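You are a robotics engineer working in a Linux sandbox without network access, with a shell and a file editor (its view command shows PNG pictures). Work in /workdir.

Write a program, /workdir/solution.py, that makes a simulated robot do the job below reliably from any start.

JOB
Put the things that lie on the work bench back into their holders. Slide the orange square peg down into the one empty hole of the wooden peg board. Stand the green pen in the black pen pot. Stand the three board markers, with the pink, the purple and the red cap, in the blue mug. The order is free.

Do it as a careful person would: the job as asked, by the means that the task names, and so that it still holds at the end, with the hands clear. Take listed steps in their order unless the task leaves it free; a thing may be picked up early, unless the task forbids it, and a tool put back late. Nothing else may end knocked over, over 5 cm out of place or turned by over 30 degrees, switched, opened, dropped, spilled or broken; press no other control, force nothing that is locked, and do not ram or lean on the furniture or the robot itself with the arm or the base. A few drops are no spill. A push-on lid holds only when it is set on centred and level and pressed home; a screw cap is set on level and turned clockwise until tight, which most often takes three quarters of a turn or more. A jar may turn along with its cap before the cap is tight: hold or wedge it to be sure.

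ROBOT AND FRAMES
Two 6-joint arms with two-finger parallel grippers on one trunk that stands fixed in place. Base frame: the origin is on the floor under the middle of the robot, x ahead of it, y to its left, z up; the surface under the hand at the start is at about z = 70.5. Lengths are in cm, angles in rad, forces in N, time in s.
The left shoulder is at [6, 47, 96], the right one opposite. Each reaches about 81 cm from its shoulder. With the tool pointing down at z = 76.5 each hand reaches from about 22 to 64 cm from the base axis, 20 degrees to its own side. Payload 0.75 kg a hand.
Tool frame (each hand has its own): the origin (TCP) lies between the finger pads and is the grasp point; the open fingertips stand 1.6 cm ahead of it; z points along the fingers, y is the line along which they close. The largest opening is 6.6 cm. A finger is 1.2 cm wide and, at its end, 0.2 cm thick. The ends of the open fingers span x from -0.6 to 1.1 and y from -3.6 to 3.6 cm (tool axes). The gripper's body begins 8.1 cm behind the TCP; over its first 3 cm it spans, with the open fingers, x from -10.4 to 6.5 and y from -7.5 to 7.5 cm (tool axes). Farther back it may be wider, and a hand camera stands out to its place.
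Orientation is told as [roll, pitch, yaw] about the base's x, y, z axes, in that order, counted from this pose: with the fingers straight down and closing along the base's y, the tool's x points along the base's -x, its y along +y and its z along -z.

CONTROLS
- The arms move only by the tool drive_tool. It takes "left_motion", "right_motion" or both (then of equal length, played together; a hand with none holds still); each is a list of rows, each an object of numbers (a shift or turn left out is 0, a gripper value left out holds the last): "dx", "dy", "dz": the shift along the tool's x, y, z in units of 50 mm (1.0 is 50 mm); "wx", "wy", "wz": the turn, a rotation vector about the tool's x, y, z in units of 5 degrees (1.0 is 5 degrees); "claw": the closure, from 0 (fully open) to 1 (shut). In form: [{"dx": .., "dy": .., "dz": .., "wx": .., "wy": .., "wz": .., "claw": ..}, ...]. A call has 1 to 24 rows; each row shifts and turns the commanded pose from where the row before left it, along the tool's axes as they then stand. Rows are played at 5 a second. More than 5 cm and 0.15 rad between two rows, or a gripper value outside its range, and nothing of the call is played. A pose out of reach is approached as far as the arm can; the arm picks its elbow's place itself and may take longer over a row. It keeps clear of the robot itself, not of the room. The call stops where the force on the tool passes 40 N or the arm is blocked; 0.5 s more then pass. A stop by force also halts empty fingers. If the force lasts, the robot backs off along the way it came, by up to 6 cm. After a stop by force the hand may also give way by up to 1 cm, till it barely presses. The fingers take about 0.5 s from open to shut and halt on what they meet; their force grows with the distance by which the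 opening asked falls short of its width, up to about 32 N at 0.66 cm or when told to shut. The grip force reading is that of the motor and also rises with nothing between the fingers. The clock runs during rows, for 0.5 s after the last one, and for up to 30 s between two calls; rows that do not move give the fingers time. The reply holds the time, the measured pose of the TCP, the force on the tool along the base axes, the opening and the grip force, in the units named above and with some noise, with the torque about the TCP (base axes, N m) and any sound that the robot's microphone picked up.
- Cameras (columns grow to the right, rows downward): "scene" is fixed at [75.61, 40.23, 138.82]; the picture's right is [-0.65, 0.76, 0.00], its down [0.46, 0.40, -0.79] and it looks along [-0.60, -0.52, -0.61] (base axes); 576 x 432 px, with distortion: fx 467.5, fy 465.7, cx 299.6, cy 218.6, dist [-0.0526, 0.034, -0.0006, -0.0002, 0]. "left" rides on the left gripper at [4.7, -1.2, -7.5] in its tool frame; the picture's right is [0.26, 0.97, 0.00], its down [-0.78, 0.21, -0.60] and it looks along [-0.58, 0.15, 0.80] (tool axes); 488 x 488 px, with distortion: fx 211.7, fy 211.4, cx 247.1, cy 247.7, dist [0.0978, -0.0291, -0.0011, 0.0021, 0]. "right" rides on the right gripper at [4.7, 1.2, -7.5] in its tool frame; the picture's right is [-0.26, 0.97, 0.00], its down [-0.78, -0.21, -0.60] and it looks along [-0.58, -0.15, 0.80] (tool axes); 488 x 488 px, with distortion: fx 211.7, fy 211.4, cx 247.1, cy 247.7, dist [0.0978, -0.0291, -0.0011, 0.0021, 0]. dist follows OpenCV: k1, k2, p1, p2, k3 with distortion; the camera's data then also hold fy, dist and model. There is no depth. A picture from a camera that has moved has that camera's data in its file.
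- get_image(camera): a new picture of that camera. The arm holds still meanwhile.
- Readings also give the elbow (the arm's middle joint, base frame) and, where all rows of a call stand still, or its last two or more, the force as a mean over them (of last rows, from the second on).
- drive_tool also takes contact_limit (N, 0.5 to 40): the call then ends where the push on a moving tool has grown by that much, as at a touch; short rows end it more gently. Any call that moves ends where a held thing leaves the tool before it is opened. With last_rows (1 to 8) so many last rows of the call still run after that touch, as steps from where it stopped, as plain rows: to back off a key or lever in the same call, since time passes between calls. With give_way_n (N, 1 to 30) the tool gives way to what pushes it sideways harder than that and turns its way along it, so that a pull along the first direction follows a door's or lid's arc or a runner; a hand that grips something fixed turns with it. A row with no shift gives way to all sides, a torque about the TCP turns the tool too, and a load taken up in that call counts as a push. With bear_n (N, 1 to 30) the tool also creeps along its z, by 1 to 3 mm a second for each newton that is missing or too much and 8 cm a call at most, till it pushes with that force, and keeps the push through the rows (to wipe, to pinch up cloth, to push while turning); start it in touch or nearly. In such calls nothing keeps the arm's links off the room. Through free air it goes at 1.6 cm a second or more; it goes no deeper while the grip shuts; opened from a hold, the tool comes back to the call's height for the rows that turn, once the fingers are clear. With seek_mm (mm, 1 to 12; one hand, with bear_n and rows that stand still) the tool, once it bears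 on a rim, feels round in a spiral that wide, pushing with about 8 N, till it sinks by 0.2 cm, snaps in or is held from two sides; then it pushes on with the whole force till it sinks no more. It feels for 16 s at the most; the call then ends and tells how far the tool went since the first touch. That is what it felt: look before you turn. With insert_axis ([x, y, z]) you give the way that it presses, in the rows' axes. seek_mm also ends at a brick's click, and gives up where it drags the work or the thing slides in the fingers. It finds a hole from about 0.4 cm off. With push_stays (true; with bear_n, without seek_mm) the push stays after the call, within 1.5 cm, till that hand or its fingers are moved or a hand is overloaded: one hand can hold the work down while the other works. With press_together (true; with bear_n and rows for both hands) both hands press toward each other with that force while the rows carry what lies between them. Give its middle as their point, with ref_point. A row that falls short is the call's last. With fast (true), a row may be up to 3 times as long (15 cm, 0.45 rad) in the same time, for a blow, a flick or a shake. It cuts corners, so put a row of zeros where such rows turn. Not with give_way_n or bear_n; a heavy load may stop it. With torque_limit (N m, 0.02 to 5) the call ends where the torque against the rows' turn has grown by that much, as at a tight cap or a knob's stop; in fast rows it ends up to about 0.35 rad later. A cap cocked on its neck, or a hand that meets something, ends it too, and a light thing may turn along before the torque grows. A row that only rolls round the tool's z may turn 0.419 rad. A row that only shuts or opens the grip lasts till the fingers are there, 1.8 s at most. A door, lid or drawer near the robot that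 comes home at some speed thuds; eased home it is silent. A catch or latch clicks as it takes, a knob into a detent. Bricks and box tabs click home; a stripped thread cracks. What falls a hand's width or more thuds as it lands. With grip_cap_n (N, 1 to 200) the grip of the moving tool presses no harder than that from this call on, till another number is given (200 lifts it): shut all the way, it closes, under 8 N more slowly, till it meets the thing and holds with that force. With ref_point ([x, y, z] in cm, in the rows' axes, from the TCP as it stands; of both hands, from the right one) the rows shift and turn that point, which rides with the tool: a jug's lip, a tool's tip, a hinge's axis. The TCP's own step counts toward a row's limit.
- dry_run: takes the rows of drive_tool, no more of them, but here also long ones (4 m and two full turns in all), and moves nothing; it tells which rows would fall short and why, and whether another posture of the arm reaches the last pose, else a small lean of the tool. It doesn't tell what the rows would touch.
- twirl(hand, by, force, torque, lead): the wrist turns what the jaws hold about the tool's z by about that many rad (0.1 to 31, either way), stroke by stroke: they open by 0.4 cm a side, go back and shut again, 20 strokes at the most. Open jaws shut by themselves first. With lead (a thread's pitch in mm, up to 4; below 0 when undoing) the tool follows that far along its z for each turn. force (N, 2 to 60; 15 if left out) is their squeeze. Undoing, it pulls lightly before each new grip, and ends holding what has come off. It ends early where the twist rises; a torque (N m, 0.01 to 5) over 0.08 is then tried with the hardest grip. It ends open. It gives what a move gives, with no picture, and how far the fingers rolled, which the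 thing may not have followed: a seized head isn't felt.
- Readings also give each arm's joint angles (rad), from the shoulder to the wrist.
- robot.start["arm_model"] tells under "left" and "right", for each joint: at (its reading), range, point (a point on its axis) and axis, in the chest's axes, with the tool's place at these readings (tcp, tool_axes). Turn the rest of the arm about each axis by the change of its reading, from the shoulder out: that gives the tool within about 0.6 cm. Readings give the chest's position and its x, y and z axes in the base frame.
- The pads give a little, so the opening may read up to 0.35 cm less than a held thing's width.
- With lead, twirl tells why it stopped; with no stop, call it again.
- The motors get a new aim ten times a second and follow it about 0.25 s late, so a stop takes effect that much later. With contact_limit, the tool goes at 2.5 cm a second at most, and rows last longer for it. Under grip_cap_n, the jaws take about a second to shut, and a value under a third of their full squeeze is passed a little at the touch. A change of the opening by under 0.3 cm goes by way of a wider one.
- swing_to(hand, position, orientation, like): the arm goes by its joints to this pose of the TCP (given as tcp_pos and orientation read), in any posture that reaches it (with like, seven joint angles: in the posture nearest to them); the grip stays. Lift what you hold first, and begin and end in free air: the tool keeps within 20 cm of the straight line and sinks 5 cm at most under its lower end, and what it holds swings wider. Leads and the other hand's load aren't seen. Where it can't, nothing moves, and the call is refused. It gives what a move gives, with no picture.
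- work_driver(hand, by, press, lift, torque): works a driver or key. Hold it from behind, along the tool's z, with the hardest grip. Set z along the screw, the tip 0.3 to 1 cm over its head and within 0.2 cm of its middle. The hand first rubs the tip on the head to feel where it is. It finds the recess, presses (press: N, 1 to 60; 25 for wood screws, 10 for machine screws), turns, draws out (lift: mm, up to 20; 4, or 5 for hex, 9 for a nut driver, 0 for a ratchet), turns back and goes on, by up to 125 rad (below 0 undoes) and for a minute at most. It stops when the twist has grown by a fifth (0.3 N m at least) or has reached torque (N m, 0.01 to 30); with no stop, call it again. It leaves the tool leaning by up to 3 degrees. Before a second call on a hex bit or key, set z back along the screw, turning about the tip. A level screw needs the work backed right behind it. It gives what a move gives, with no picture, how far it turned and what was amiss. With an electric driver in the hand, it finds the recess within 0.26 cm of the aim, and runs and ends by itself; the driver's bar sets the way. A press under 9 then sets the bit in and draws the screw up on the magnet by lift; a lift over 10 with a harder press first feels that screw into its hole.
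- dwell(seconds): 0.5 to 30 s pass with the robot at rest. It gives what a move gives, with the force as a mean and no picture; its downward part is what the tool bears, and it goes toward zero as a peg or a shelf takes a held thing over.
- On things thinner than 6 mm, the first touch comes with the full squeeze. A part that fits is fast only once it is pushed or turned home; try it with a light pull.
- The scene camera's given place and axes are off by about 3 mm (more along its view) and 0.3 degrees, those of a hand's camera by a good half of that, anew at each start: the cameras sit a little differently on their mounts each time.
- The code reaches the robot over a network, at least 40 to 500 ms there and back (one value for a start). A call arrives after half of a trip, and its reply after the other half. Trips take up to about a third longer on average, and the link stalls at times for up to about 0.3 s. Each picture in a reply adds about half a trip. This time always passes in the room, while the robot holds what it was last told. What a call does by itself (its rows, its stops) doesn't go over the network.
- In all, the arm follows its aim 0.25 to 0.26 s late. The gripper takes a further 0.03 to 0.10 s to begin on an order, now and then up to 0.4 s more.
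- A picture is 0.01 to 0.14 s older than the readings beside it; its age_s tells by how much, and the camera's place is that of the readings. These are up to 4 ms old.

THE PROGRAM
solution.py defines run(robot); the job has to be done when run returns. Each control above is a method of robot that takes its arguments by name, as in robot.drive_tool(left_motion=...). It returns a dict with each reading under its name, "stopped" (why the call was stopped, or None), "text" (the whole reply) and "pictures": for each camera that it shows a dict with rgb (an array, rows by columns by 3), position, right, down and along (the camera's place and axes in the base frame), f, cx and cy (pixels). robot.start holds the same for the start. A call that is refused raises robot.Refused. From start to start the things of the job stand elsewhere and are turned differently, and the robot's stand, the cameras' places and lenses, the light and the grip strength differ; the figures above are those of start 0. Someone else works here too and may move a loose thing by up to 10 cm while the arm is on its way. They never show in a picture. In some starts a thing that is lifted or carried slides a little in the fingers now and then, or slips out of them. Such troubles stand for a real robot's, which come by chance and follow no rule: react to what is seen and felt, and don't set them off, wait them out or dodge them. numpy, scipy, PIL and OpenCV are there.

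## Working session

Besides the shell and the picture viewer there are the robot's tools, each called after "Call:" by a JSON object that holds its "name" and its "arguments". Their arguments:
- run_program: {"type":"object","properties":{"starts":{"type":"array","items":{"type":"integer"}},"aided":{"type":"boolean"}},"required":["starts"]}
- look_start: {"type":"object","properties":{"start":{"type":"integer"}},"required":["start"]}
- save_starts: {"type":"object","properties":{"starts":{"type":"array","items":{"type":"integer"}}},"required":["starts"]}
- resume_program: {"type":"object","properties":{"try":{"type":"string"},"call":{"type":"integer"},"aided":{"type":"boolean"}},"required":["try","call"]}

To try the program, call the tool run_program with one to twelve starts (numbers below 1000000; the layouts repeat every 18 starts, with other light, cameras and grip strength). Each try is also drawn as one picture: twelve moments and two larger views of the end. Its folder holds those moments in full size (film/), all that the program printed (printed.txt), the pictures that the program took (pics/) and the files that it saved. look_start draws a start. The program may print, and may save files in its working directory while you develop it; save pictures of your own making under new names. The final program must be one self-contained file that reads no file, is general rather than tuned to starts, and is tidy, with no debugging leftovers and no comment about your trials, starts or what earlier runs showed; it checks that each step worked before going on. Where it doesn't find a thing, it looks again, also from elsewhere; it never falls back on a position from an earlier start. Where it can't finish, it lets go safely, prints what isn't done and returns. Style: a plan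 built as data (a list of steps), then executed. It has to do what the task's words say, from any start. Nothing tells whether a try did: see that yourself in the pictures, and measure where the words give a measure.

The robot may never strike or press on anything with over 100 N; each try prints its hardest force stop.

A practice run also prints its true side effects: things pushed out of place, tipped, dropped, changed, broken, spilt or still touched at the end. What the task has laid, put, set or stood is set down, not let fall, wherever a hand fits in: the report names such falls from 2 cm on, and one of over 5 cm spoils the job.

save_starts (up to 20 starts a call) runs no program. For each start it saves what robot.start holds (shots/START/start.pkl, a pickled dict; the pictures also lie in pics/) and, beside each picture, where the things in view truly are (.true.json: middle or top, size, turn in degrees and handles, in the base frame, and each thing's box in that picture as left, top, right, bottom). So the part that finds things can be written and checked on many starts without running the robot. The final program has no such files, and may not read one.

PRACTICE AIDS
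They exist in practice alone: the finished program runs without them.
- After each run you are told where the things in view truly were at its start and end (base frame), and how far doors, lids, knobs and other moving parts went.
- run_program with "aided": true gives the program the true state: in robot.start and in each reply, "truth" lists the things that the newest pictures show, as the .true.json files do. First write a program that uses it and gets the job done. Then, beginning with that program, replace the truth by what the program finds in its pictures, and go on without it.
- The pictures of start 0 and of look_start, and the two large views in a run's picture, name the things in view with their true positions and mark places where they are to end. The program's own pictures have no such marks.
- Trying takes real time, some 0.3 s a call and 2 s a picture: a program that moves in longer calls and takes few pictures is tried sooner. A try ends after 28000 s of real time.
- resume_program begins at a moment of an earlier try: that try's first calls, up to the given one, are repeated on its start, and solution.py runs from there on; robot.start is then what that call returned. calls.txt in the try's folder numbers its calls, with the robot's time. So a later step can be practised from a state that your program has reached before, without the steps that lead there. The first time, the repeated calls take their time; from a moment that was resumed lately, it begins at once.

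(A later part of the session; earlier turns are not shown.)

```bash
cd /workdir && wc -l src/*.py && cat src/a_geometry.py src/d_arms.py
```

```text
  171 src/a_geometry.py
  244 src/b_pictures.py
  479 src/c_models.py
  246 src/d_arms.py
  207 src/e_sight.py
  269 src/f_planner.py
  341 src/g_job.py
   67 src/z_debug.py
 2024 total
"""Put a peg, a pen and three markers that lie on a work bench back into their holders.

All poses are 4 x 4 matrices, in cm, in the frame in which the scene camera sees the bench.
The hands are tied to that frame by matching the bench's grain between their cameras and the
scene camera. Things are found by fitting models of them to the pictures.
"""
from contextlib import suppress
from dataclasses import dataclass
from functools import cached_property
from itertools import product

import cv2
import numpy as np
from scipy.ndimage import maximum_filter1d, median_filter, minimum_filter1d
from scipy.optimize import least_squares
from scipy.spatial import ConvexHull
from scipy.spatial.transform import Rotation

BENCH = 70.5
EX, EY, EZ = np.eye(3)


class Trouble(Exception):
    """A step did not work out; the text tells how."""


class NoWay(Trouble):
    """An arm cannot get somewhere without touching something."""


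# ---------------------------------------------------------------- geometry

def norm(vectors):
    return np.linalg.norm(vectors, axis=-1)


def unit(vectors):
    return vectors / np.maximum(norm(vectors), 1e-9)[..., None]


def ramp(value, low, high):
    return np.clip((value - low) / (high - low), 0, 1)


def frame(rotation=None, origin=(0, 0, 0)):
    """A pose, or a stack of them."""
    rotation, origin = np.eye(3) if rotation is None else rotation, np.asarray(origin)
    pose = np.zeros(np.broadcast_shapes(rotation.shape[:-2], origin.shape[:-1]) + (4, 4))
    pose[..., :3, :3], pose[..., :3, 3], pose[..., 3, 3] = rotation, origin, 1
    return pose


def inverse(pose):
    return np.linalg.inv(pose)


def carry(pose, points):
    """Points given in a pose's own axes, in the outer ones."""
    points = np.asarray(points, float)
    origin = pose[..., :3, 3] if points.ndim == 1 else pose[..., None, :3, 3]
    return points @ np.swapaxes(pose[..., :3, :3], -1, -2) + origin


def shifted(pose, by):
    return frame(pose[..., :3, :3], pose[..., :3, 3] + by)


def spin(vectors):
    turns = Rotation.from_rotvec(np.reshape(vectors, (-1, 3))).as_matrix()
    return turns.reshape(np.shape(vectors) + (3,))


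def spin_of(rotations):
    return Rotation.from_matrix(rotations).as_rotvec()


def about(axis, angles):
    return spin(np.multiply.outer(angles, axis))


def twist(six):
    return frame(spin(six[3:]), six[:3])


def difference(pose, other):
    """The shift and the turn that lead from the other pose to this one."""
    turn = spin_of(pose[..., :3, :3] @ np.swapaxes(other[..., :3, :3], -1, -2))
    return np.concatenate([pose[..., :3, 3] - other[..., :3, 3], turn], -1)


def apart(pose, other):
    """How far two poses differ at points a hand's width from their origins."""
    change = difference(pose, other)
    return norm(change[..., :3]) + 8 * norm(change[..., 3:])


def circle(count):
    angles = np.arange(count) * 2 * np.pi / count
    return np.stack([np.cos(angles), np.sin(angles), np.zeros(count)], -1)


def corners(xs, ys, zs):
    return np.array(list(product(xs, ys, zs)), float)


def drum(radius, heights, sides=12):
    return np.vstack([circle(sides) * radius + height * EZ for height in heights])


def balls(centres, radius):
    return np.c_[centres, np.full(len(centres), radius)]


def segment_gap(spheres, starts, ends):
    """For each segment, its distance from the nearest of the spheres."""
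    along, offsets = (ends - starts)[:, None], spheres[:, :3] - starts[:, None]
    share = np.clip((offsets * along).sum(-1) / (along * along).sum(-1), 0, 1)
    return (norm(offsets - share[..., None] * along) - spheres[:, 3]).min(-1, initial=np.inf)


@dataclass
class Solid:
    """A convex body: its corners and the planes of its faces."""
    points: np.ndarray
    planes: np.ndarray

    @classmethod
    def around(cls, points):
        return cls(points, np.unique(ConvexHull(points).equations.round(4), axis=0))

    def at(self, pose):
        return type(self)(carry(pose, self.points), self.planes @ inverse(pose))

    def gap(self, points):
        return (points @ self.planes[:, :3].T + self.planes[:, 3]).max(-1)

    @cached_property
    def ball(self):
        middle = self.points.mean(0)
        return middle, norm(self.points - middle).max() + 1

    def is_within(self, eye, direction, angle):
        """Whether the body may reach into this cone of sight."""
        offset, radius = self.ball[0] - eye, self.ball[1]
        distance = np.sqrt(offset @ offset)
        return distance < radius or (np.arccos(0.9999 * offset @ direction / distance)
                                     < angle + np.arcsin(radius / distance))

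    def hides(self, eye, points, grow):
        """Which of the points lie behind the body or in it, with the body grown a little."""
        start = self.planes[:, :3] @ eye + self.planes[:, 3] - grow
        rate = (points - eye) @ self.planes[:, :3].T
        meet = -start / np.where(np.abs(rate) < 1e-9, 1e-9, rate)
        enter = np.where(rate <= -1e-9, meet, 0).max(-1)
        leave = np.where(rate > -1e-9, meet, 1).min(-1)
        return np.maximum(enter, 0) < np.minimum(leave, 1)


class Beaker(Solid):
    """An upright drum that is open at the top, so that what stands in it shows through there."""

    def hides(self, eye, points, grow):
        rim = self.points[len(self.points) // 2:]
        mouth = rim.mean(0)
        radius = norm(rim[0] - mouth) - 0.4
        share = (eye[2] - mouth[2]) / np.maximum(eye[2] - points[:, 2:], 1e-3)
        through = (norm(eye + share * (points - eye) - mouth) < radius - grow) & (eye[2] > mouth[2])
        inside = norm((points - mouth)[:, :2]) < radius + 0.3
        return super().hides(eye, points, grow) & ~(through & inside)


# ---------------------------------------------------------------- the arms

UPPER_ARM, ELBOW_SET, FOREARM, TOOL = np.hypot(30, 6), np.arctan2(6, 30), 30.0, 20.0
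FINGERS_DOWN = np.diag([-1.0, 1.0, -1.0])
FULL_OPENING, FINGERTIP = 6.6, 1.6
PLATFORM_EDGE, PLATFORM_TOP = 17.5, 85.2
PLATFORM = balls(corners([16.7], np.arange(-60, 61, 2), [79.3, 81.8, 84.4]), 1.0)

# The joint angles that are used: elbow up, wrist bent one way, away from the joints' ends.
JOINT_LOW = np.array([-2.9, -1.7, ELBOW_SET + 0.28, -2.9, 0.3, -2.95])
JOINT_HIGH = np.array([2.9, 1.18, 2.95, 2.9, 2.12, 2.95])
JOINT_EASE = np.array([0.3, 0.1, 0.4, 0.4, 0.35, 0.35])

# How far friction leaves each joint from its aim after it has risen, and after it has sunk.
JOINT_LAG = np.array([[-3, -6, -9, -5, -5, -4], [4, 34, 9, 4, 8, 5]]) / 1000


def shoulder(side):
    return np.array([6.0, 47.0 * side, 96.0])


def forward(side, joints):
    """The elbow's place and the tool's pose of the left (1) or right (-1) arm."""
    q = np.moveaxis(joints, -1, 0)
    swing = about(EZ, -side * q[0])
    elbow = shoulder(side) + UPPER_ARM * (swing @ about(EY, q[1] + ELBOW_SET))[..., 2]
    forearm = swing @ about(EY, q[1] + q[2])
    tool = forearm @ about(EZ, -side * q[3]) @ about(EY, q[4]) @ about(EZ, -side * q[5])
    return elbow, frame(tool, elbow + FOREARM * forearm[..., 2] + TOOL * tool[..., 2])


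def backward(side, pose):
    """The joint angles for a tool's pose; the elbow comes out straight where it is too far."""
    wrist = pose[..., :3, 3] - TOOL * pose[..., :3, 2] - shoulder(side)
    x, y, z = np.moveaxis(wrist, -1, 0)
    cosine = (norm(wrist) ** 2 - UPPER_ARM ** 2 - FOREARM ** 2) / (2 * UPPER_ARM * FOREARM)
    swing, bend = np.arctan2(y, x), np.arccos(np.clip(cosine, -1, 1))
    lean = (np.arctan2(np.hypot(x, y), z)
            - np.arctan2(FOREARM * np.sin(bend), UPPER_ARM + FOREARM * np.cos(bend)))
    rest = about(EY, -lean - bend) @ about(EZ, -swing) @ pose[..., :3, :3]
    return np.stack([-side * swing, lean - ELBOW_SET, bend + ELBOW_SET,
                     -side * np.arctan2(rest[..., 1, 2], rest[..., 0, 2]),
                     np.arccos(np.clip(rest[..., 2, 2], -1, 1)),
                     -side * np.arctan2(rest[..., 2, 1], -rest[..., 2, 0])], -1)


def strain(joints):
    """A cost that grows toward the ends of the joints' ranges and is endless beyond them."""
    room = np.minimum(joints - JOINT_LOW, JOINT_HIGH - joints) / JOINT_EASE
    return np.where(room.min(-1) < 0, np.inf, (ramp(room, 1, 0) ** 2).sum(-1))


def eased(count):
    return np.sin(np.linspace(0, np.pi / 2, count + 1)[1:]) ** 2


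FINGER = Solid.around(np.vstack([corners([-half, half], across, [along]) for along, half, across in (
    (FINGERTIP, 0.6, (0.0, 0.22)), (-5.2, 2.7, (0.85, 3.0)), (-7.3, 2.7, (1.1, 3.0)))]))
LINK = Solid.around(drum(4.2, [-3, 33], 8))


def fingers(opening):
    return [FINGER.at(frame(about(EZ, turn)) @ frame(None, opening / 2 * EY)) for turn in (0, np.pi)]


def hand_body(side):
    """Rail, camera, bracket and wrist in the tool's axes."""
    return [Solid.around(points) for points in (
        corners([-3.6, 2.6], [-7.5, 7.5], [-10.5, -7.3]),
        corners([2, 6.5], [-2.3 * side, -0.1 * side], [-9.6, -7.0]),
        corners([-11.4, -3], [-2.6, 2.6], [-16, -10.8]),
        drum(3.9, [-23.5, -10.5], 8))]


class Arm:
    """One arm: where it truly is, and how to bring it somewhere in spite of its friction."""

    def __init__(self, robot, hand):
        self.robot, self.hand, self.side = robot, hand, 1 if hand == "left" else -1
        self.body = hand_body(self.side)
        self.offsets, self.base, self.mount_error = np.zeros(6), np.eye(4), np.eye(4)
        self.lag = JOINT_LAG.copy()
        self.load, self.grip = None, None   # the held thing, and the tool's pose in its axes
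        self.take_readings(robot.start)
        self.aim, self.aim_known = self.joints, False
        camera = View(robot.start["pictures"][hand]).pose
        self.mount = inverse(forward(self.side, self.joints)[1]) @ camera

    def take_readings(self, reply):
        turn = Rotation.from_euler("xyz", reply[self.hand + "_orientation"]).as_matrix()
        self.joints = backward(self.side, frame(turn @ FINGERS_DOWN, reply[self.hand + "_tcp_pos"]))
        self.opening = reply[self.hand + "_grip_width"]

    def links(self, joints):
        elbow, tool = forward(self.side, joints + self.offsets)
        return carry(self.base, elbow), self.base @ tool

    @property
    def pose(self):
        return self.links(self.joints)[1]

    def camera(self, joints):
        return self.links(joints)[1] @ self.mount @ self.mount_error

    def solve(self, poses):
        return backward(self.side, inverse(self.base) @ poses) - self.offsets

    def solids(self):
        elbow, tool = self.links(self.joints)
        parts = [part.at(tool) for part in fingers(self.opening) + self.body]
        for end in (shoulder(self.side), carry(tool, -TOOL * EZ)):
            axis = unit(end - elbow)
            parts.append(LINK.at(frame(about(unit(np.cross(EZ, axis)), np.arccos(axis[2])), elbow)))
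        return parts

    def rows(self, aims):
        """Rows for drive_tool that lead from the present aim through these."""
        poses = [forward(self.side, self.aim)[1]]
        for last, aim in zip([self.aim, *aims], aims):
            change = difference(forward(self.side, aim)[1], poses[-1])
            count = int(max(norm(change[:3]) / 4.4, norm(change[3:]) / 0.135)) + 1
            poses.extend(forward(self.side, np.linspace(last, aim, count + 1)[1:])[1])
        steps = inverse(poses[:-1]) @ np.array(poses[1:])
        values = np.c_[steps[:, :3, 3] / 5, np.degrees(spin_of(steps[:, :3, :3])) / 5]
        return [dict(zip(("dx", "dy", "dz", "wx", "wy", "wz"), row)) for row in values.tolist()]

    def drive(self, rows, **options):
        for first in range(0, len(rows), 24):
            reply = self.robot.drive_tool(**{self.hand + "_motion": rows[first:first + 24]}, **options)
            self.take_readings(reply)
            if reply["stopped"]:
                self.aim, self.aim_known = self.joints - self.lag.mean(0), False
                raise Trouble(f"the {self.hand} arm stopped: {reply['stopped']}")

    def follow(self, path, free=True):
        """Moves through these joint angles, each joint led by as much as it lags."""
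        start = goal = self.joints
        lead, sinking, aims = self.aim - start, np.zeros(6, int), []
        moved = np.zeros(6, bool)
        for joints in path:
            moves = np.abs(joints - goal) > 6e-4
            sinking = np.where(moves, joints < goal, sinking)
            lead = np.where(moves, -self.lag[sinking, range(6)], lead)
            if not aims:
                aims.append(start + lead)
            goal, moved = np.where(moves, joints, goal), moved | moves
            aims.append(goal + lead)
        rows, self.aim = self.rows(aims + 2 * aims[-1:]), aims[-1]
        self.drive(rows)
        if free and self.aim_known:
            miss = moved * np.clip(self.joints - goal, -0.015, 0.015)
            self.lag += 0.2 * miss
            self.lag[sinking, range(6)] += 0.45 * miss
            self.lag = np.sort(np.clip(self.lag, JOINT_LAG - 0.035, JOINT_LAG + 0.035), 0)

    def slide(self, pose, step=1.0, free=True):
        """Moves the tool along a straight line."""
        start = self.pose
        change = difference(pose, start)
        shares = eased(int(apart(pose, start) / step) + 2)[:, None]
        path = self.solve(frame(spin(shares * change[3:]) @ start[:3, :3],
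                                start[:3, 3] + shares * change[:3]))
        if np.abs(np.diff(np.vstack([self.joints, path]), axis=0)).max() > 0.4:
            raise Trouble(f"the {self.hand} arm cannot move straight there")
        self.follow(path, free)

    def nudge(self, point, goal, free=True):
        """Brings a point of the tool a short way to the goal, leaving the wrist as it is."""
        now = carry(self.pose, point)
        slopes = (carry(self.links(self.joints + 1e-4 * np.eye(6)[:3])[1], point) - now) / 1e-4
        change = np.r_[np.linalg.solve(slopes.T, goal - now), 0, 0, 0]
        count = int(norm(goal - now) / 0.4) + 1
        self.follow(self.joints + eased(count)[:, None] * change, free)

    def settle(self, point, goal, sideways, upward, tries=4):
        """Nudges till the point is within these distances of the goal; tells whether it is."""
        for left in range(tries, -1, -1):
            miss = goal - carry(self.pose, point)
            if norm(miss[:2]) < sideways and abs(miss[2]) < upward:
                return True
            if left:
                self.nudge(point, goal)
        return False

    def swing(self, joints):
        """Moves by the joints in free air, after which the aim is known exactly."""
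        pose = forward(self.side, joints)[1]
        angles = Rotation.from_matrix(pose[:3, :3] @ FINGERS_DOWN).as_euler("xyz")
        reply = self.robot.swing_to(hand=self.hand, position=pose[:3, 3].tolist(),
                                    orientation=angles.tolist(), like=np.insert(joints, 2, 0).tolist())
        self.take_readings(reply)
        self.aim, self.aim_known = joints, not reply["stopped"]
        if reply["stopped"]:
            self.aim = self.joints - self.lag.mean(0)
            raise Trouble(f"the {self.hand} arm stopped: {reply['stopped']}")

    def open_to(self, opening, rows=3):
        widths = np.linspace(self.opening, opening, rows + 1)[1:]
        self.drive([{"claw": float(np.clip(1 - width / FULL_OPENING, 0, 1))}
                    for width in (*widths, opening)])


class Calibration:
    """Fits joint offsets, camera mounts, the robot's place and the grain map's scale to the
    camera poses that were measured on that map."""

    SPREAD = np.array(2 * ([0.05] * 6 + [0.15] * 3 + [0.003] * 3) + [0.6] * 3 + [0.005] * 3 + [0.012])
    NOISE = np.diag([0.05] * 3 + [0.002] * 3) ** 2
    MIDDLE = np.array([40, 0, BENCH])

    def __init__(self, arms):
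        self.arms, self.scale = arms, 1.0
        self.values = np.zeros(len(self.SPREAD))
        self.samples = {arm: [] for arm in arms}

    def apply(self, values):
        *own, shared, (excess,) = np.split(values * self.SPREAD, [12, 24, 30])
        self.scale = 1 + excess
        for arm, part in zip(self.arms, own):
            arm.offsets, arm.mount_error = part[:6], twist(part[6:])
            arm.base = frame(None, self.MIDDLE) @ twist(shared) @ frame(None, -self.MIDDLE)

    def onto_map(self, pose):
        return shifted(pose, (pose[..., :3, 3] - self.MIDDLE) * (self.scale - 1))

    def off_map(self, pose):
        return shifted(pose, (pose[..., :3, 3] - self.MIDDLE) * (1 / self.scale - 1))

    def misses(self, values):
        self.apply(values)
        misses = [values]
        for arm, samples in self.samples.items():
            if samples:
                joints, poses, scales = map(np.array, zip(*samples))
                miss = difference(self.onto_map(arm.camera(joints)), poses)
                miss = np.einsum("nij,nj->ni", scales, miss)
                misses.append((miss / (1 + (miss ** 2).sum(1, keepdims=True) / 25) ** 0.25).ravel())
        return np.concatenate(misses)

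    def add(self, arm, joints, pose, weight):
        spread = 50 * np.linalg.inv(weight) + self.NOISE
        self.samples[arm].append((joints, pose, np.linalg.inv(np.linalg.cholesky(spread))))
        self.values = least_squares(self.misses, self.values, max_nfev=25, ftol=1e-4).x
        self.apply(self.values)
```

```bash
cd /workdir && cat src/f_planner.py
```

```text
# ---------------------------------------------------------------- planning

QUARTERS = np.arange(4) * np.pi / 2
TIP_CLEARANCE = 0.12
CAMERA = np.array([4.7, 0, -7.5])


@dataclass
class Seats:
    """Poses in which a thing may be left, their costs, and from how high it comes down to them."""
    poses: np.ndarray
    costs: np.ndarray
    rise: float


@dataclass
class Reach:
    """How a hand takes or leaves a thing."""
    arm: Arm
    pose: np.ndarray    # the tool's
    grip: np.ndarray    # the tool's pose in the thing's axes
    opening: float
    rise: float
    cost: float

    def raised(self, height):
        return shifted(self.pose, height * EZ)


def grips_of(model, choices):
    """Grips across the rod, at several angles to it and with the camera on either side."""
    leans = (25, 35, 45, 55, 65, 90) if model.square else (56, 64, 72, 80, 90, 100)
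    for (end, distance, cost), lean, flip in product(choices, np.radians(leans), (1, -1)):
        along = np.cos(lean) * end * EZ + np.sin(lean) * EX
        across = flip * end * EY
        middle = end * (distance - model.length / 2) * EZ
        grip = frame(np.c_[np.cross(across, along), across, along], middle - 0.8 * along)
        # The camera should have the holder in sight: past a peg, and from above over a cup.
        blind = ramp(abs(carry(grip, CAMERA)[0]), 5, 1.5) if model.square else 0.7 * (flip < 0)
        yield grip, cost + 1.5 * blind


def upright(model, feet):
    """Poses of a rod that stands in these frames on either of its ends."""
    ways = frame(about(EY, np.array([0, np.pi])), model.length / 2 * EZ)
    return (feet[:, None] @ ways).reshape(-1, 4, 4)


def lowest(poses, solids):
    return carry(poses, np.vstack([solid.points for solid in solids]))[..., 2].min(-1)


def hand_gap(tools, solids, spheres):
    local = carry(inverse(tools), spheres[:, :3])
    return np.min([(solid.gap(local) - spheres[:, 3]).min(-1) for solid in solids], 0)


def crowding(gap):
    return np.inf if gap < 0.2 else 3 * ramp(gap, 1.6, 0.2) ** 2


class Planner:
    """Chooses grips, places and ways that the arms can reach without touching anything."""

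    def __init__(self, sight):
        self.sight, self.arms, self.things = sight, sight.arms, sight.things
        self.failures = []      # poses of the tool at which something went wrong

    def obstacles(self, *without):
        return np.vstack([PLATFORM] + [thing.spheres() for thing in self.things
                                       if thing.pose is not None and thing not in without])

    def clearance(self, arm, joints, opening, spheres):
        """For each row of joint angles, the room left around the arm."""
        elbows, tools = arm.links(joints)
        spheres = spheres[norm(spheres[:, None, :3] - tools[::3, :3, 3]).min(1) < 36]
        spheres = np.vstack([spheres, PLATFORM[0]])
        as_read = forward(arm.side, joints)[1]
        points = carry(tools, np.vstack([part.points for part in fingers(opening) + arm.body]))
        return np.min([
            hand_gap(tools, fingers(opening), spheres),
            hand_gap(tools, arm.body, spheres) - 0.4,
            hand_gap(as_read, arm.body, PLATFORM[np.abs(PLATFORM[:, 1] - as_read[0, 1, 3]) < 30]) + 0.1,
            segment_gap(spheres, elbows, carry(tools, -TOOL * EZ)) - 4.2,
            lowest(tools, arm.body) - BENCH - 2.3,
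            np.maximum(points[..., 0] - PLATFORM_EDGE, points[..., 2] - PLATFORM_TOP).min(-1)], 0)

    def choose(self, arm, tools, costs, grips, opening, rise, spheres, bound):
        """The cheapest of the tool's poses to which the arm can come straight down, or None."""
        heights = np.r_[0, 1.5, np.linspace(3, rise, 4)][:, None] * EZ
        costs = costs + np.maximum(strain(arm.solve(tools)),
                                   strain(arm.solve(shifted(tools, rise * EZ))))
        for failed in self.failures:
            costs = costs + 1.5 * (apart(tools, failed) < 1.5)
        best = None
        for index in np.argsort(costs)[:40]:
            if costs[index] >= bound:
                break
            joints = arm.solve(shifted(tools[index], heights))
            if np.isinf(strain(joints)).any() or np.abs(np.diff(joints, axis=0)).max() > 1:
                continue
            cost = costs[index] + crowding(self.clearance(arm, joints, opening, spheres).min())
            if cost < bound:
                best, bound = Reach(arm, tools[index], grips[index], opening, rise, cost), cost
        return best

    def take(self, arm, thing, grip, pose=None, near=None):
        """The best way to take the thing with about this grip, or None."""
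        model, pose = thing.model, thing.pose if pose is None else pose
        rolls = QUARTERS if model.square else np.array([0, 0.17, -0.17])
        if not model.square and abs(pose[2, 2]) > 0.3:
            rolls = np.arange(24) * np.pi / 12
        rise = 6.0 + (thing.holder.model.height if thing.holder else 0)
        rolled, opening = pose @ frame(about(EZ, rolls)), 2 * model.radius + 1.4
        tools = rolled @ grip
        short = BENCH + TIP_CLEARANCE - lowest(tools, fingers(opening))
        back = np.maximum(short, 0) / np.maximum(-tools[:, 2, 2], 0.01)
        grips = grip @ frame(None, -back[:, None] * EZ)
        costs = np.where(back < 0.7, 6 * back ** 2, np.inf)
        if near is not None:
            costs = np.where(apart(tools, near) < 6, costs, np.inf)
        return self.choose(arm, rolled @ grips, costs, grips, opening, rise,
                           self.obstacles(thing), np.inf)

    def leave(self, arm, thing, grip, seats, bound=np.inf, near=None):
        """The best way to leave a thing that is held with this grip on one of the seats, or None."""
        opening = 2 * thing.model.radius + 1.2
        tools = seats.poses @ grip
        lift = np.maximum(BENCH + TIP_CLEARANCE - lowest(tools, fingers(opening)), 0)
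        usable = (lift < 1.5) & (tools[:, 2, 3] > seats.poses[:, 2, 3] - 1)
        if not usable.any():
            return None
        tools, costs = shifted(tools, lift[:, None] * EZ)[usable], (seats.costs + lift)[usable]
        if near is not None:
            costs = costs + 0.15 * np.minimum(apart(tools, near), 8)
        return self.choose(arm, tools, costs, [grip] * len(tools), opening, seats.rise,
                           self.obstacles(thing), bound)

    def transfer(self, thing, seats, choices, bound=np.inf):
        """The best way to take the thing such that the same hand can leave it on a seat."""
        takes = []
        for arm, (grip, cost) in product(self.arms, grips_of(thing.model, choices)):
            take = self.take(arm, thing, grip)
            if take:
                takes.append((take.cost + cost, take))
        best = None
        for cost, take in sorted(takes, key=lambda pair: pair[0]):
            leave = cost < bound and self.leave(take.arm, thing, take.grip, seats, bound - cost)
            if leave:
                best, bound = take, cost + leave.cost
        return best

    def seats_in(self, holder, thing):
        if isinstance(holder.model, Board):
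            board = holder.model
            feet = holder.pose @ frame(about(EZ, QUARTERS), (0, board.empty, board.floor + 0.1))
            return Seats(upright(thing.model, feet), np.zeros(8), 8.5)
        return self.seats_in_cup(holder, thing)

    def seats_in_cup(self, holder, thing):
        """Leaning toward the rim, each way along the line with most room beside the others."""
        cup, rod = holder.model, thing.model
        play = cup.inner - rod.radius
        others = np.vstack([np.zeros((0, 4))] + [other.spheres() for other in self.things
                                                  if other.holder is holder and other is not thing])
        spots = np.vstack([0 * EZ, 0.3 * play * circle(6), 0.7 * play * circle(12)])
        feet, costs = [], []
        for outward in circle(12):
            axes = unit((play - 0.55) * outward + (cup.height - cup.floor) * EZ - spots)
            starts = holder.pose[:3, 3] + spots + (cup.floor + 0.45) * EZ
            gaps = np.min([segment_gap(others, starts + up * EZ, starts + up * EZ + rod.length * axes)
                           for up in range(0, 15, 2)], 0) - rod.radius
            leans = np.arccos(axes[:, 2])
            cost = 2 * np.maximum(0.8 - gaps, 0) ** 2 + 0.25 * norm(spots - 0.35 * play * outward)
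            best = np.argmin(cost)
            tilt = about(unit(np.cross(EZ, axes[best])), leans[best])
            for higher, turn in product((0, 1.1), about(EZ, np.arange(24) * np.pi / 12)):
                feet.append(frame(tilt @ turn, starts[best] + higher * EZ))
                costs.append(cost[best] + 3 * higher)
        rise = (rod.length if len(others) else cup.height - cup.floor) + 1.5
        return Seats(upright(rod, np.array(feet)), np.repeat(costs, 2), rise)

    def seats_on_bench(self, thing):
        """Free places on the bench, in all the ways in which the thing can rest there."""
        model, spheres = thing.model, self.obstacles(thing)
        ways = [about(EZ, yaw) @ stance[:3, :3] @ about(EY, flip)
                for stance in model.stances for yaw in np.arange(12) * np.pi / 6
                for flip in ((0, np.pi) if stance[2, 2] > 0.5 else (0,))]
        poses = []
        for way, place in product(ways, corners(np.arange(28, 50, 4), np.arange(-24, 25, 4), [0])):
            height = model.length / 2 if abs(way[2, 2]) > 0.5 else model.radius
            poses.append(frame(way, place + (BENCH + height + 0.08) * EZ))
        poses = np.array(poses)
        ends = model.ends(poses)
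        gaps = segment_gap(spheres * [1, 1, 0, 1], *np.moveaxis(ends * [1, 1, 1e-3], 1, 0)) - model.radius
        bare = np.array([self.sight.grain.is_bare(np.linspace(*pair, 12)) for pair in ends])
        costs = ramp(gaps, 4, 1.5) + 4 * (1 - bare)
        return Seats(poses[gaps > 1.5], costs[gaps > 1.5], 6.0)

    def seats_on_the_way(self, thing, holder):
        """Places on the bench from which a hand can bring the thing into its holder."""
        seats, goal = self.seats_on_bench(thing), self.seats_in(holder, thing)
        onward, ways = [], []
        for arm, (grip, cost) in product(self.arms, grips_of(thing.model, thing.model.grips)):
            leave = self.leave(arm, thing, grip, goal)
            if leave:
                ways.append((arm, grip, cost + leave.cost))
                onward.append(cost + leave.cost + strain(arm.solve(seats.poses @ grip)))
        costs = np.full(len(seats.costs), np.inf)
        if ways:
            guesses = seats.costs + np.array(onward)
            for index in np.argsort(guesses.min(0))[:200]:
                for arm, grip, cost in (ways[i] for i in np.argsort(guesses[:, index])[:3]):
                    take = self.take(arm, thing, grip, seats.poses[index])
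                    if take:
                        costs[index] = seats.costs[index] + cost + take.cost
                        break
        usable = np.isfinite(costs)
        return Seats(seats.poses[usable], costs[usable], seats.rise)

    def overlook(self, arm, place, turn):
        """Joint angles at which the hand's camera looks down at the place from nearby, or None."""
        heading, tilt, roll = corners(np.arange(12) * np.pi / 6, [0, 0.3, 0.6, 0.9],
                                      np.arange(8) * np.pi / 4).T
        cameras = about(EZ, heading) @ about(EY, np.pi - tilt) @ about(EZ, roll)
        eyes = np.r_[place[:2], BENCH + 5] - 27 * cameras[:, :, 2]
        joints = arm.solve(frame(cameras, eyes) @ inverse(arm.mount))
        costs = strain(joints) + 2 * tilt * (1 - np.cos(heading - turn)) + np.abs(tilt - 0.3 - turn / 4)
        spheres = self.obstacles(arm.load)
        for index in np.argsort(costs)[:20]:
            if (costs[index] < 4 and arm.links(joints[index])[1][2, 3] > BENCH + 19
                    and self.clearance(arm, joints[[index]], arm.opening, spheres)[0] > 3):
                return joints[index]
        return None

    def route(self, arm, goal):
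        """Joint angles that lead to the goal, with the arm lifted no more than is needed."""
        spheres = self.obstacles(arm.load)
        best, shortfall = None, 1.0
        for lifts in sorted(product((0, 0.08, 0.18, 0.32, 0.5), repeat=2), key=sum):
            up, down = np.outer(lifts, np.eye(6)[1])
            stations = [arm.joints, arm.joints - up, goal - down, goal]
            path = [arm.joints]
            for start, end in zip(stations, stations[1:]):
                effort = np.abs(end - start) @ [60, 60, 45, 12, 25, 0] / 3.2
                count = int(max(effort, np.abs(end - start).max() / 0.085) + 2.9)
                path.extend(start + eased(count)[:, None] * (end - start) if (end != start).any() else [])
            path = np.array(path)
            tools = arm.links(path)[1]
            gaps = self.clearance(arm, path, arm.opening, spheres)
            low = lowest(tools, fingers(arm.opening))
            if arm.load:
                ends = arm.load.model.ends(tools @ inverse(arm.grip))
                radius = 1.3 * arm.load.model.radius
                gaps = np.minimum(gaps, segment_gap(spheres, ends[:, 0], ends[:, 1]) - radius)
                low = np.minimum(low, ends[..., 2].min(1) - radius)
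            gaps = np.minimum(gaps, low - BENCH - 2)
            gone = np.r_[0, np.cumsum(apart(tools[1:], tools[:-1]))]
            needed = np.minimum(gaps[0] + 0.15 * gone, gaps[-1] + 0.15 * (gone[-1] - gone))
            lack = (np.minimum(needed - 0.3, 3.0) - gaps).max()
            if lack < shortfall:
                best, shortfall = path[1:], lack
            if lack <= 0:
                break
        if best is None:
            raise NoWay(f"no clear way for the {arm.hand} arm")
        return best
```

```bash
cd /workdir && cat src/g_job.py src/z_debug.py
```

```text
# ---------------------------------------------------------------- the job

# Poses of the left tool as (place, heading, tilt, roll); the right one's are mirrored.
PARKED = ((14, 26, 102), -1.2, 0.0, 0.0)
VIEWPOINTS = (((33, 16, 95), -0.85, 0.0, 1.5), ((36, 22, 95), -0.7, 0.0, -1.4),
              ((44, 8, 97), -0.8, 0.6, -2.5), ((30, 12, 96), -0.9, 0.0, 0.3),
              ((48, 22, 98), -0.5, 0.5, 2.4), ((28, 32, 97), -0.6, 0.0, -0.4))
TCP = np.zeros(3)


def posture(arm, place, heading, tilt, roll):
    turn = (about(EZ, heading * arm.side) @ about(EY, -tilt) @ FINGERS_DOWN
            @ about(EZ, roll * arm.side))
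    return backward(arm.side, frame(turn, np.multiply(place, (1, arm.side, 1))))


def foot_in_tool(arm):
    """The lower end of the held thing, in the tool's axes."""
    return carry(inverse(arm.grip), -np.sign(arm.grip[2, 3]) * arm.load.model.length / 2 * EZ)


def is_holding(arm):
    return bool(arm.load) and -0.5 < arm.opening - 2 * arm.load.model.radius < 0.4


class Job:
    def __init__(self, robot):
        self.robot = robot
        self.arms = [Arm(robot, "left"), Arm(robot, "right")]
        self.things = {name: Thing(name, model) for name, model in (
            ("peg board", Board()), ("blue mug", Mug()), ("pen pot", Pot()),
            ("orange peg", Peg()), ("green pen", Pen()), ("pink marker", Marker("reddish", "pink")),
            ("purple marker", Marker("purple", "purple")), ("red marker", Marker("reddish", "red")))}
        self.sight = Sight(robot, self.arms, list(self.things.values()))
        self.planner = Planner(self.sight)
        self.headroom = {}      # for an arm that has gone down: the height at which it is clear

    # -------- getting about

    def travel(self, arm, joints):
        for other in self.arms:
            if other is not arm and np.abs(other.joints - posture(other, *PARKED)).max() > 0.2:
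                self.go(other, posture(other, *PARKED))
        self.go(arm, joints)

    def go(self, arm, joints):
        self.rise(arm)
        if not arm.aim_known:
            arm.swing(arm.joints - arm.lag.mean(0))
        arm.follow(self.planner.route(arm, joints))

    def rise(self, arm):
        height = self.headroom.pop(arm, 0) - arm.pose[2, 3]
        if height > 0.5:
            arm.slide(shifted(arm.pose, height * EZ))

    def park(self):
        for arm in self.arms:
            if np.abs(arm.joints - posture(arm, *PARKED)).max() > 0.2:
                self.go(arm, posture(arm, *PARKED))

    # -------- looking

    def get_to_know_bench(self):
        for arm in self.arms:
            arm.swing(posture(arm, *PARKED))
        view = self.sight.scene_view()
        self.sight.grain = GrainMap(view)
        self.sight.update([view])
        for arm in reversed(self.arms):
            self.sight.hand_view(arm, self.robot.start["pictures"][arm.hand])
            for viewpoint in VIEWPOINTS:
                if not self.sight.is_calibrated(arm):
                    self.travel(arm, posture(arm, *viewpoint))
                    view = self.sight.hand_view(arm)
            if not self.sight.is_calibrated(arm):
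                raise Trouble(f"the {arm.hand} camera does not recognise the bench")
            self.sight.update([view, self.sight.scene_view()])

    def viewpoints(self, things):
        """Arms and joint angles to look from: first down at where the things were, then all round."""
        places = [thing.pose[:3, 3] for thing in things if thing.pose is not None]
        for place, turn in product(places, (0, 1.2)):
            for arm in sorted(self.arms, key=lambda arm: -arm.side * place[1]):
                joints = self.planner.overlook(arm, place, turn)
                if joints is not None:
                    yield arm, joints
                    break
        for arm in self.arms:
            for viewpoint in VIEWPOINTS[:4]:
                yield arm, posture(arm, *viewpoint)

    def find(self, *things):
        """Looks from more and more places till each of the things has been seen."""
        missing = set(things)

        def look(arm=None):
            self.sight.look(arm)
            missing.difference_update(thing for thing in things if thing.is_known)
            return not missing

        if look():
            return
        self.park()
        if look():
            return
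        for arm, joints in self.viewpoints(list(missing)):
            with suppress(NoWay):
                self.travel(arm, joints)
                if look(arm):
                    return
        raise Trouble("cannot find the " + " or the ".join(thing.name for thing in missing))

    # -------- taking and leaving

    def take(self, thing, reach):
        arm, planned_for = reach.arm, thing.pose
        self.travel(arm, arm.solve(reach.raised(reach.rise)))
        arm.open_to(reach.opening)
        self.sight.look(arm)
        if not thing.fresh or apart(thing.pose, planned_for) > 4:
            raise Trouble(f"the {thing.name} is not where it was")
        reach = self.planner.take(arm, thing, reach.grip, near=reach.pose)
        if not reach:
            raise Trouble(f"no room to take the {thing.name}")
        self.headroom[arm] = reach.pose[2, 3] + reach.rise
        arm.slide(reach.raised(3.5))
        arm.settle(TCP, reach.raised(3.5)[:3, 3], 0.15, 0.4)
        arm.slide(reach.raised(0.5), 0.7)
        arm.settle(TCP, reach.raised(0.5)[:3, 3], 0.15, 0.25)
        arm.nudge(TCP, reach.pose[:3, 3], free=False)
        arm.settle(TCP, reach.pose[:3, 3], 0.25, 0.1, 2)
        if apart(arm.pose, reach.pose) > 0.8:
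            self.planner.failures.append(reach.pose)
            raise Trouble(f"the hand did not get down to the {thing.name}")
        grip = reach.grip @ inverse(reach.pose) @ arm.pose
        arm.open_to(2 * thing.model.radius + 0.2)
        arm.open_to(0, 2)
        arm.load, arm.grip = thing, shifted(grip, -grip[1, 3] * EY)
        if not is_holding(arm):
            arm.load = None
            arm.open_to(reach.opening)
            self.planner.failures.append(reach.pose)
            raise Trouble(f"the fingers missed the {thing.name}")
        thing.holder = None
        self.rise(arm)

    def aim_at(self, arm, seats, near=None):
        if not is_holding(arm):
            raise Trouble(f"the {arm.load.name} slipped out")
        reach = self.planner.leave(arm, arm.load, arm.grip, seats, near=near)
        if not reach:
            raise Trouble(f"no way to put down the {arm.load.name} as it is held")
        return reach

    def bring_over(self, arm, seats_now, holder=None):
        """Carries the held thing above a seat, and looks till both are found as expected."""
        reach = self.aim_at(arm, seats_now())
        for _ in range(5):
            self.travel(arm, arm.solve(reach.raised(reach.rise)))
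            self.sight.look(arm)
            if holder and not holder.fresh:
                self.find(holder)
                holder = None
            reach = self.aim_at(arm, seats_now(), near=reach.pose)
            if apart(reach.raised(reach.rise), arm.pose) < 3:
                self.headroom[arm] = reach.pose[2, 3] + reach.rise
                return reach
        raise Trouble(f"the {arm.load.name} does not come to rest above its place")

    def lower(self, arm, reach, height):
        """Goes straight down in stages to this height above the seat; stops at what is in the way."""
        foot, start = foot_in_tool(arm), arm.pose[2, 3] - reach.pose[2, 3]
        for level in np.linspace(start, height, int(abs(start - height) / 2.5) + 2):
            arm.slide(reach.raised(level), 0.8)
            goal = carry(reach.raised(level), foot)
            if not arm.settle(foot, goal, 0.25, 0.3, 2) and norm(carry(arm.pose, foot) - goal) > 0.6:
                self.planner.failures.append(reach.pose)
                raise Trouble(f"the {arm.load.name} met something on its way down")

    def let_go(self, arm, opening):
        thing = arm.load
        thing.pose = arm.pose @ inverse(arm.grip)
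        arm.open_to(opening, 4)
        arm.load = None
        axis = thing.pose[:3, 2] * np.sign(thing.pose[2, 2])
        arm.slide(shifted(arm.pose, 4 * (axis if axis[2] > 0.8 else EZ)), 0.7)
        self.rise(arm)

    def lay_down(self, arm, seats=None):
        seats = seats or self.planner.seats_on_bench(arm.load)
        reach = self.bring_over(arm, lambda: seats)
        self.lower(arm, reach, 0)
        self.let_go(arm, reach.opening)

    def lower_into_cup(self, arm, cup, reach):
        self.lower(arm, reach, 0)
        self.sight.look(arm)
        foot = carry(inverse(cup.pose) @ arm.pose, foot_in_tool(arm))
        if not is_holding(arm) or norm(foot[:2]) > cup.model.inner or foot[2] > cup.model.floor + 2:
            raise Trouble(f"the {arm.load.name} did not get down into the {cup.name}")

    def lower_into_hole(self, arm, board, reach):
        depth = board.model.height - board.model.floor - 0.1
        for bias in (0 * EX, 0 * EX, *(0.13 * circle(4))):
            self.lower(arm, reach, depth + 0.8)
            self.sight.look(arm)
            reach = self.aim_at(arm, self.planner.seats_in(board, arm.load), near=reach.pose)
            if apart(reach.raised(depth + 0.8), arm.pose) > 2:
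                raise Trouble(f"the {board.name} is not where it was")
            foot = foot_in_tool(arm)
            mouth = carry(reach.raised(depth), foot) + bias
            arm.slide(reach.raised(depth + 0.6), 0.3)
            arm.settle(foot, mouth + 0.25 * EZ, 0.05, 0.1, 8)
            for level in (-0.1, -0.45, -0.9):
                arm.nudge(foot, mouth + level * EZ, free=False)
            if carry(arm.pose, foot)[2] < mouth[2] - 0.55:
                for level in (-1.5, -2.1, -depth):
                    arm.nudge(foot, mouth + level * EZ, free=False)
                if carry(arm.pose, foot)[2] < mouth[2] - depth + 0.5:
                    return
        raise Trouble(f"the {arm.load.name} does not go into the hole")

    def insert(self, arm, holder):
        """Sets the held thing into the holder; where it does not get down, rises and aims anew."""
        thing = arm.load
        lower = self.lower_into_hole if thing.model.square else self.lower_into_cup
        for tries_left in (2, 1, 0):
            reach = self.bring_over(arm, lambda: self.planner.seats_in(holder, thing), holder)
            try:
                lower(arm, holder, reach)
                break
            except Trouble:
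                if not tries_left or not is_holding(arm):
                    raise
        self.let_go(arm, reach.opening)
        thing.holder = holder
        self.sight.look(arm)

    def shift_over(self, thing, holder):
        """Lays a thing that no hand can bring straight to its holder where one can."""
        seats = self.planner.seats_on_the_way(thing, holder)
        grips = thing.model.grips + [(1, thing.model.length / 2 - 0.5, 0.0)]
        reach = self.planner.transfer(thing, seats, grips)
        if reach:
            self.take(thing, reach)
            self.lay_down(reach.arm, seats)
            self.park()

    def put(self, thing, holder):
        for bound in (8, 12, np.inf):
            self.find(thing, holder)
            if thing.holder is holder:
                return
            seats = self.planner.seats_in(holder, thing)
            reach = self.planner.transfer(thing, seats, thing.model.grips, bound)
            if reach:
                self.take(thing, reach)
                self.insert(reach.arm, holder)
                if thing.holder is not holder:
                    raise Trouble(f"the {thing.name} did not stay in the {holder.name}")
                return
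            if bound < np.inf:
                self.shift_over(thing, holder)
        raise Trouble(f"no hand can bring the {thing.name} to the {holder.name}")

    def review(self):
        """With the hands clear, looks at all that has been put into a holder."""
        self.park()
        self.find(*(thing for thing in self.things.values() if thing.holder))

    # -------- when something goes wrong

    def set_down(self, arm):
        """Lowers the held thing where it is, till it rests on something, and lets go."""
        self.headroom[arm] = arm.pose[2, 3]
        for _ in range(30):
            goal = shifted(arm.pose, -EZ)
            room = min(lowest(goal, fingers(arm.opening) + arm.body),
                       lowest(goal @ inverse(arm.grip), arm.load.model.solids)) - BENCH
            if room < -0.5 or not arm.settle(TCP, goal[:3, 3], 0.6, 0.5, 2):
                break
        self.let_go(arm, 2 * arm.load.model.radius + 1.2)

    def free_hands(self):
        """Puts down what a hand still holds and gets both hands clear."""
        for arm in self.arms:
            for remedy in (self.rise, self.lay_down, self.lay_down, self.set_down, None):
                if arm.load and not is_holding(arm):
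                    arm.load.pose, arm.load = None, None
                if remedy and (arm.load or arm in self.headroom):
                    with suppress(Trouble, self.robot.Refused):
                        remedy(arm)

    def attempt(self, action, *arguments):
        """Carries out an action; tells whether it went through. The hands are empty after it."""
        try:
            action(*arguments)
            return True
        except (Trouble, self.robot.Refused) as trouble:
            print(f"trouble: {trouble}")
            self.free_hands()
            return False


@dataclass
class Step:
    thing: str
    holder: str

    def __str__(self):
        return f"{self.thing} into the {self.holder}"


PLAN = [
    Step("orange peg", "peg board"),
    Step("pink marker", "blue mug"),
    Step("purple marker", "blue mug"),
    Step("red marker", "blue mug"),
    Step("green pen", "pen pot"),
]
ROUNDS, TRIES = 4, 2


def run(robot):
    job = Job(robot)
    things = job.things

    def open_steps():
        return [step for step in PLAN if things[step.thing].holder is not things[step.holder]]

    if any(job.attempt(job.get_to_know_bench) for _ in range(TRIES)):
        for _ in range(ROUNDS):
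            for step in open_steps():
                any(job.attempt(job.put, things[step.thing], things[step.holder]) for _ in range(TRIES))
            job.attempt(job.review)
            if not open_steps():
                break
    any(job.attempt(job.park) for _ in range(TRIES))
    for step in PLAN:
        print("NOT done:" if step in open_steps() else "done:", step)


# ================================================================ DEBUG ONLY
import pickle as _pk, time as _tm, traceback as _tb, builtins as _bi
np.set_printoptions(precision=2, suppress=True, linewidth=200)
_LOG, _LINES, _ST = [], [], {"t": 0.0, "calls": 0, "truth": None, "pics": []}
def dbg(*a): _LINES.append("[%3d %5.1f] " % (_ST["calls"], _ST["t"]) + " ".join(str(x) for x in a))
def print(*a):
    dbg("PRINT", *a)
    if not str(a[0]).startswith("done"): _bi.print("[%d]" % _ST["calls"], *a)
_ti = Trouble.__init__
def _tinit(s, *a): _ti(s, *a); dbg("RAISE", *a)
Trouble.__init__ = _tinit
class _Spy:
    def __init__(s, r): s.r, s.start, s.Refused = r, r.start, r.Refused
    def __getattr__(s, n):
        def f(**k):
            out = getattr(s.r, n)(**k); _ST["calls"] += 1; _ST["t"] = out.get("t", _ST["t"])
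            if out.get("truth"): _ST["truth"] = out["truth"]
            if out.get("stopped") or "short" in out["text"] or "sound" in out["text"] or "heard" in out["text"]:
                dbg("REPLY", n, [l for l in out["text"].split("\n") if not l.startswith(("left_", "right_", "chest", "t:"))])
            return out
        return f
def _wrap(cls, name, after=None, before=None):
    f = getattr(cls, name)
    def g(self, *a, **k):
        b = before(self, *a, **k) if before else None
        r = f(self, *a, **k)
        if after: after(self, r, b, *a, **k)
        return r
    setattr(cls, name, g)
def _state(s):
    return dict(things={t.name: (None if t.pose is None else t.pose.copy(), t.holder and t.holder.name, t.fresh, getattr(t.model, "empty", None)) for t in s.things},
                arms=[dict(joints=a.joints.copy(), opening=a.opening, load=a.load and a.load.name, grip=a.grip, offsets=a.offsets.copy(), base=a.base.copy(), mount=a.mount, mount_error=a.mount_error, lag=a.lag.copy()) for a in s.arms])
def _vd(v): return dict(rgb=cv2.imencode(".png", v.rgb.astype(np.uint8))[1], pose=v.pose, focal=v.focal, centre=v.centre, dist=v.dist, slack=v.slack, hue=v.wood_hue)
def _upd(s, r, b, views):
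    a = _state(s); _LOG.append(dict(call=_ST["calls"], before=b[0], after=a, views=[_vd(v) for v in views], truth=_ST["truth"]))
    out = []
    for t in s.things:
        p0 = b[0]["things"][t.name][0]
        if t.pose is None: out.append(t.name + " LOST")
        elif not t.fresh: out.append(t.name + " unseen")
        elif p0 is None: out.append("%s at %s" % (t.name, t.pose[:3, 3]))
        elif not any(x.load is t for x in s.arms) and norm(t.pose[:3, 3] - p0[:3, 3]) > 0.5: out.append("%s moved %s" % (t.name, t.pose[:3, 3] - p0[:3, 3]))
    for x, y in zip(s.arms, b[0]["arms"]):
        if x.load:
            d = difference(inverse(x.grip), inverse(y["grip"])); out.append("HOLD %s d%s %s" % (x.load.name, d[:3], np.degrees(d[3:]).round(1)))
    dbg("look#%d %.1fs" % (len(_LOG) - 1, _tm.process_time() - b[1]), "; ".join(out))
_wrap(Sight, "update", _upd, lambda s, v: (_state(s), _tm.process_time()))
def _cal(s, r, b, arm, joints, pose, weight):
    d = difference(s.onto_map(arm.camera(joints)), pose); dbg("  calib", arm.hand, len(s.samples[arm]), "s%.3f" % s.scale, "pred %.2f/%.2f" % (norm(b[:3]), np.degrees(norm(b[3:]))), "res %.2f/%.2f" % (norm(d[:3]), np.degrees(norm(d[3:]))))
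_wrap(Calibration, "add", _cal, lambda s, arm, joints, pose, weight: difference(s.onto_map(arm.camera(joints)), pose))
_wrap(GrainMap, "locate", lambda s, r, b, *a: r is None and dbg("  calib none"))
def _desc(r):
    end = -np.sign(r.grip[2, 3])
    return "%s end%+d d%.1f a%.0f f%+.0f cost%.1f at%s q%s" % (r.arm.hand, end, r.grip[2, 3], np.degrees(np.arccos(r.grip[2, 2] * end)), r.grip[1, 1] * end, r.cost, r.pose[:3, 3], r.arm.solve(r.pose))
_wrap(Job, "take", lambda s, r, b, t, reach: dbg("took width", reach.arm.opening), lambda s, t, reach: dbg("TAKE", t.name, _desc(reach)))
_wrap(Job, "aim_at", lambda s, r, b, *a, **k: dbg("aim", _desc(r)))
_wrap(Job, "let_go", None, lambda s, arm, o: dbg("LET GO foot", carry(arm.pose, foot_in_tool(arm)), "width", arm.opening))
_wrap(Arm, "nudge", lambda s, r, b, p, g, free=True: dbg("    nudge mm", (b * 10).round(1), "->", ((carry(s.pose, p) - g) * 10).round(1)), lambda s, p, g, free=True: carry(s.pose, p) - g)
_run = run
def run(robot):
    try: _run(_Spy(robot))
    except Exception: _bi.print(_tb.format_exc()[-1500:])
    finally:
        _bi.print("cpu %.0f" % _tm.process_time())
        open("log.txt", "w").write("\n".join(_LINES) + "\n"); _pk.dump(_LOG, open("log.pkl", "wb"))
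```

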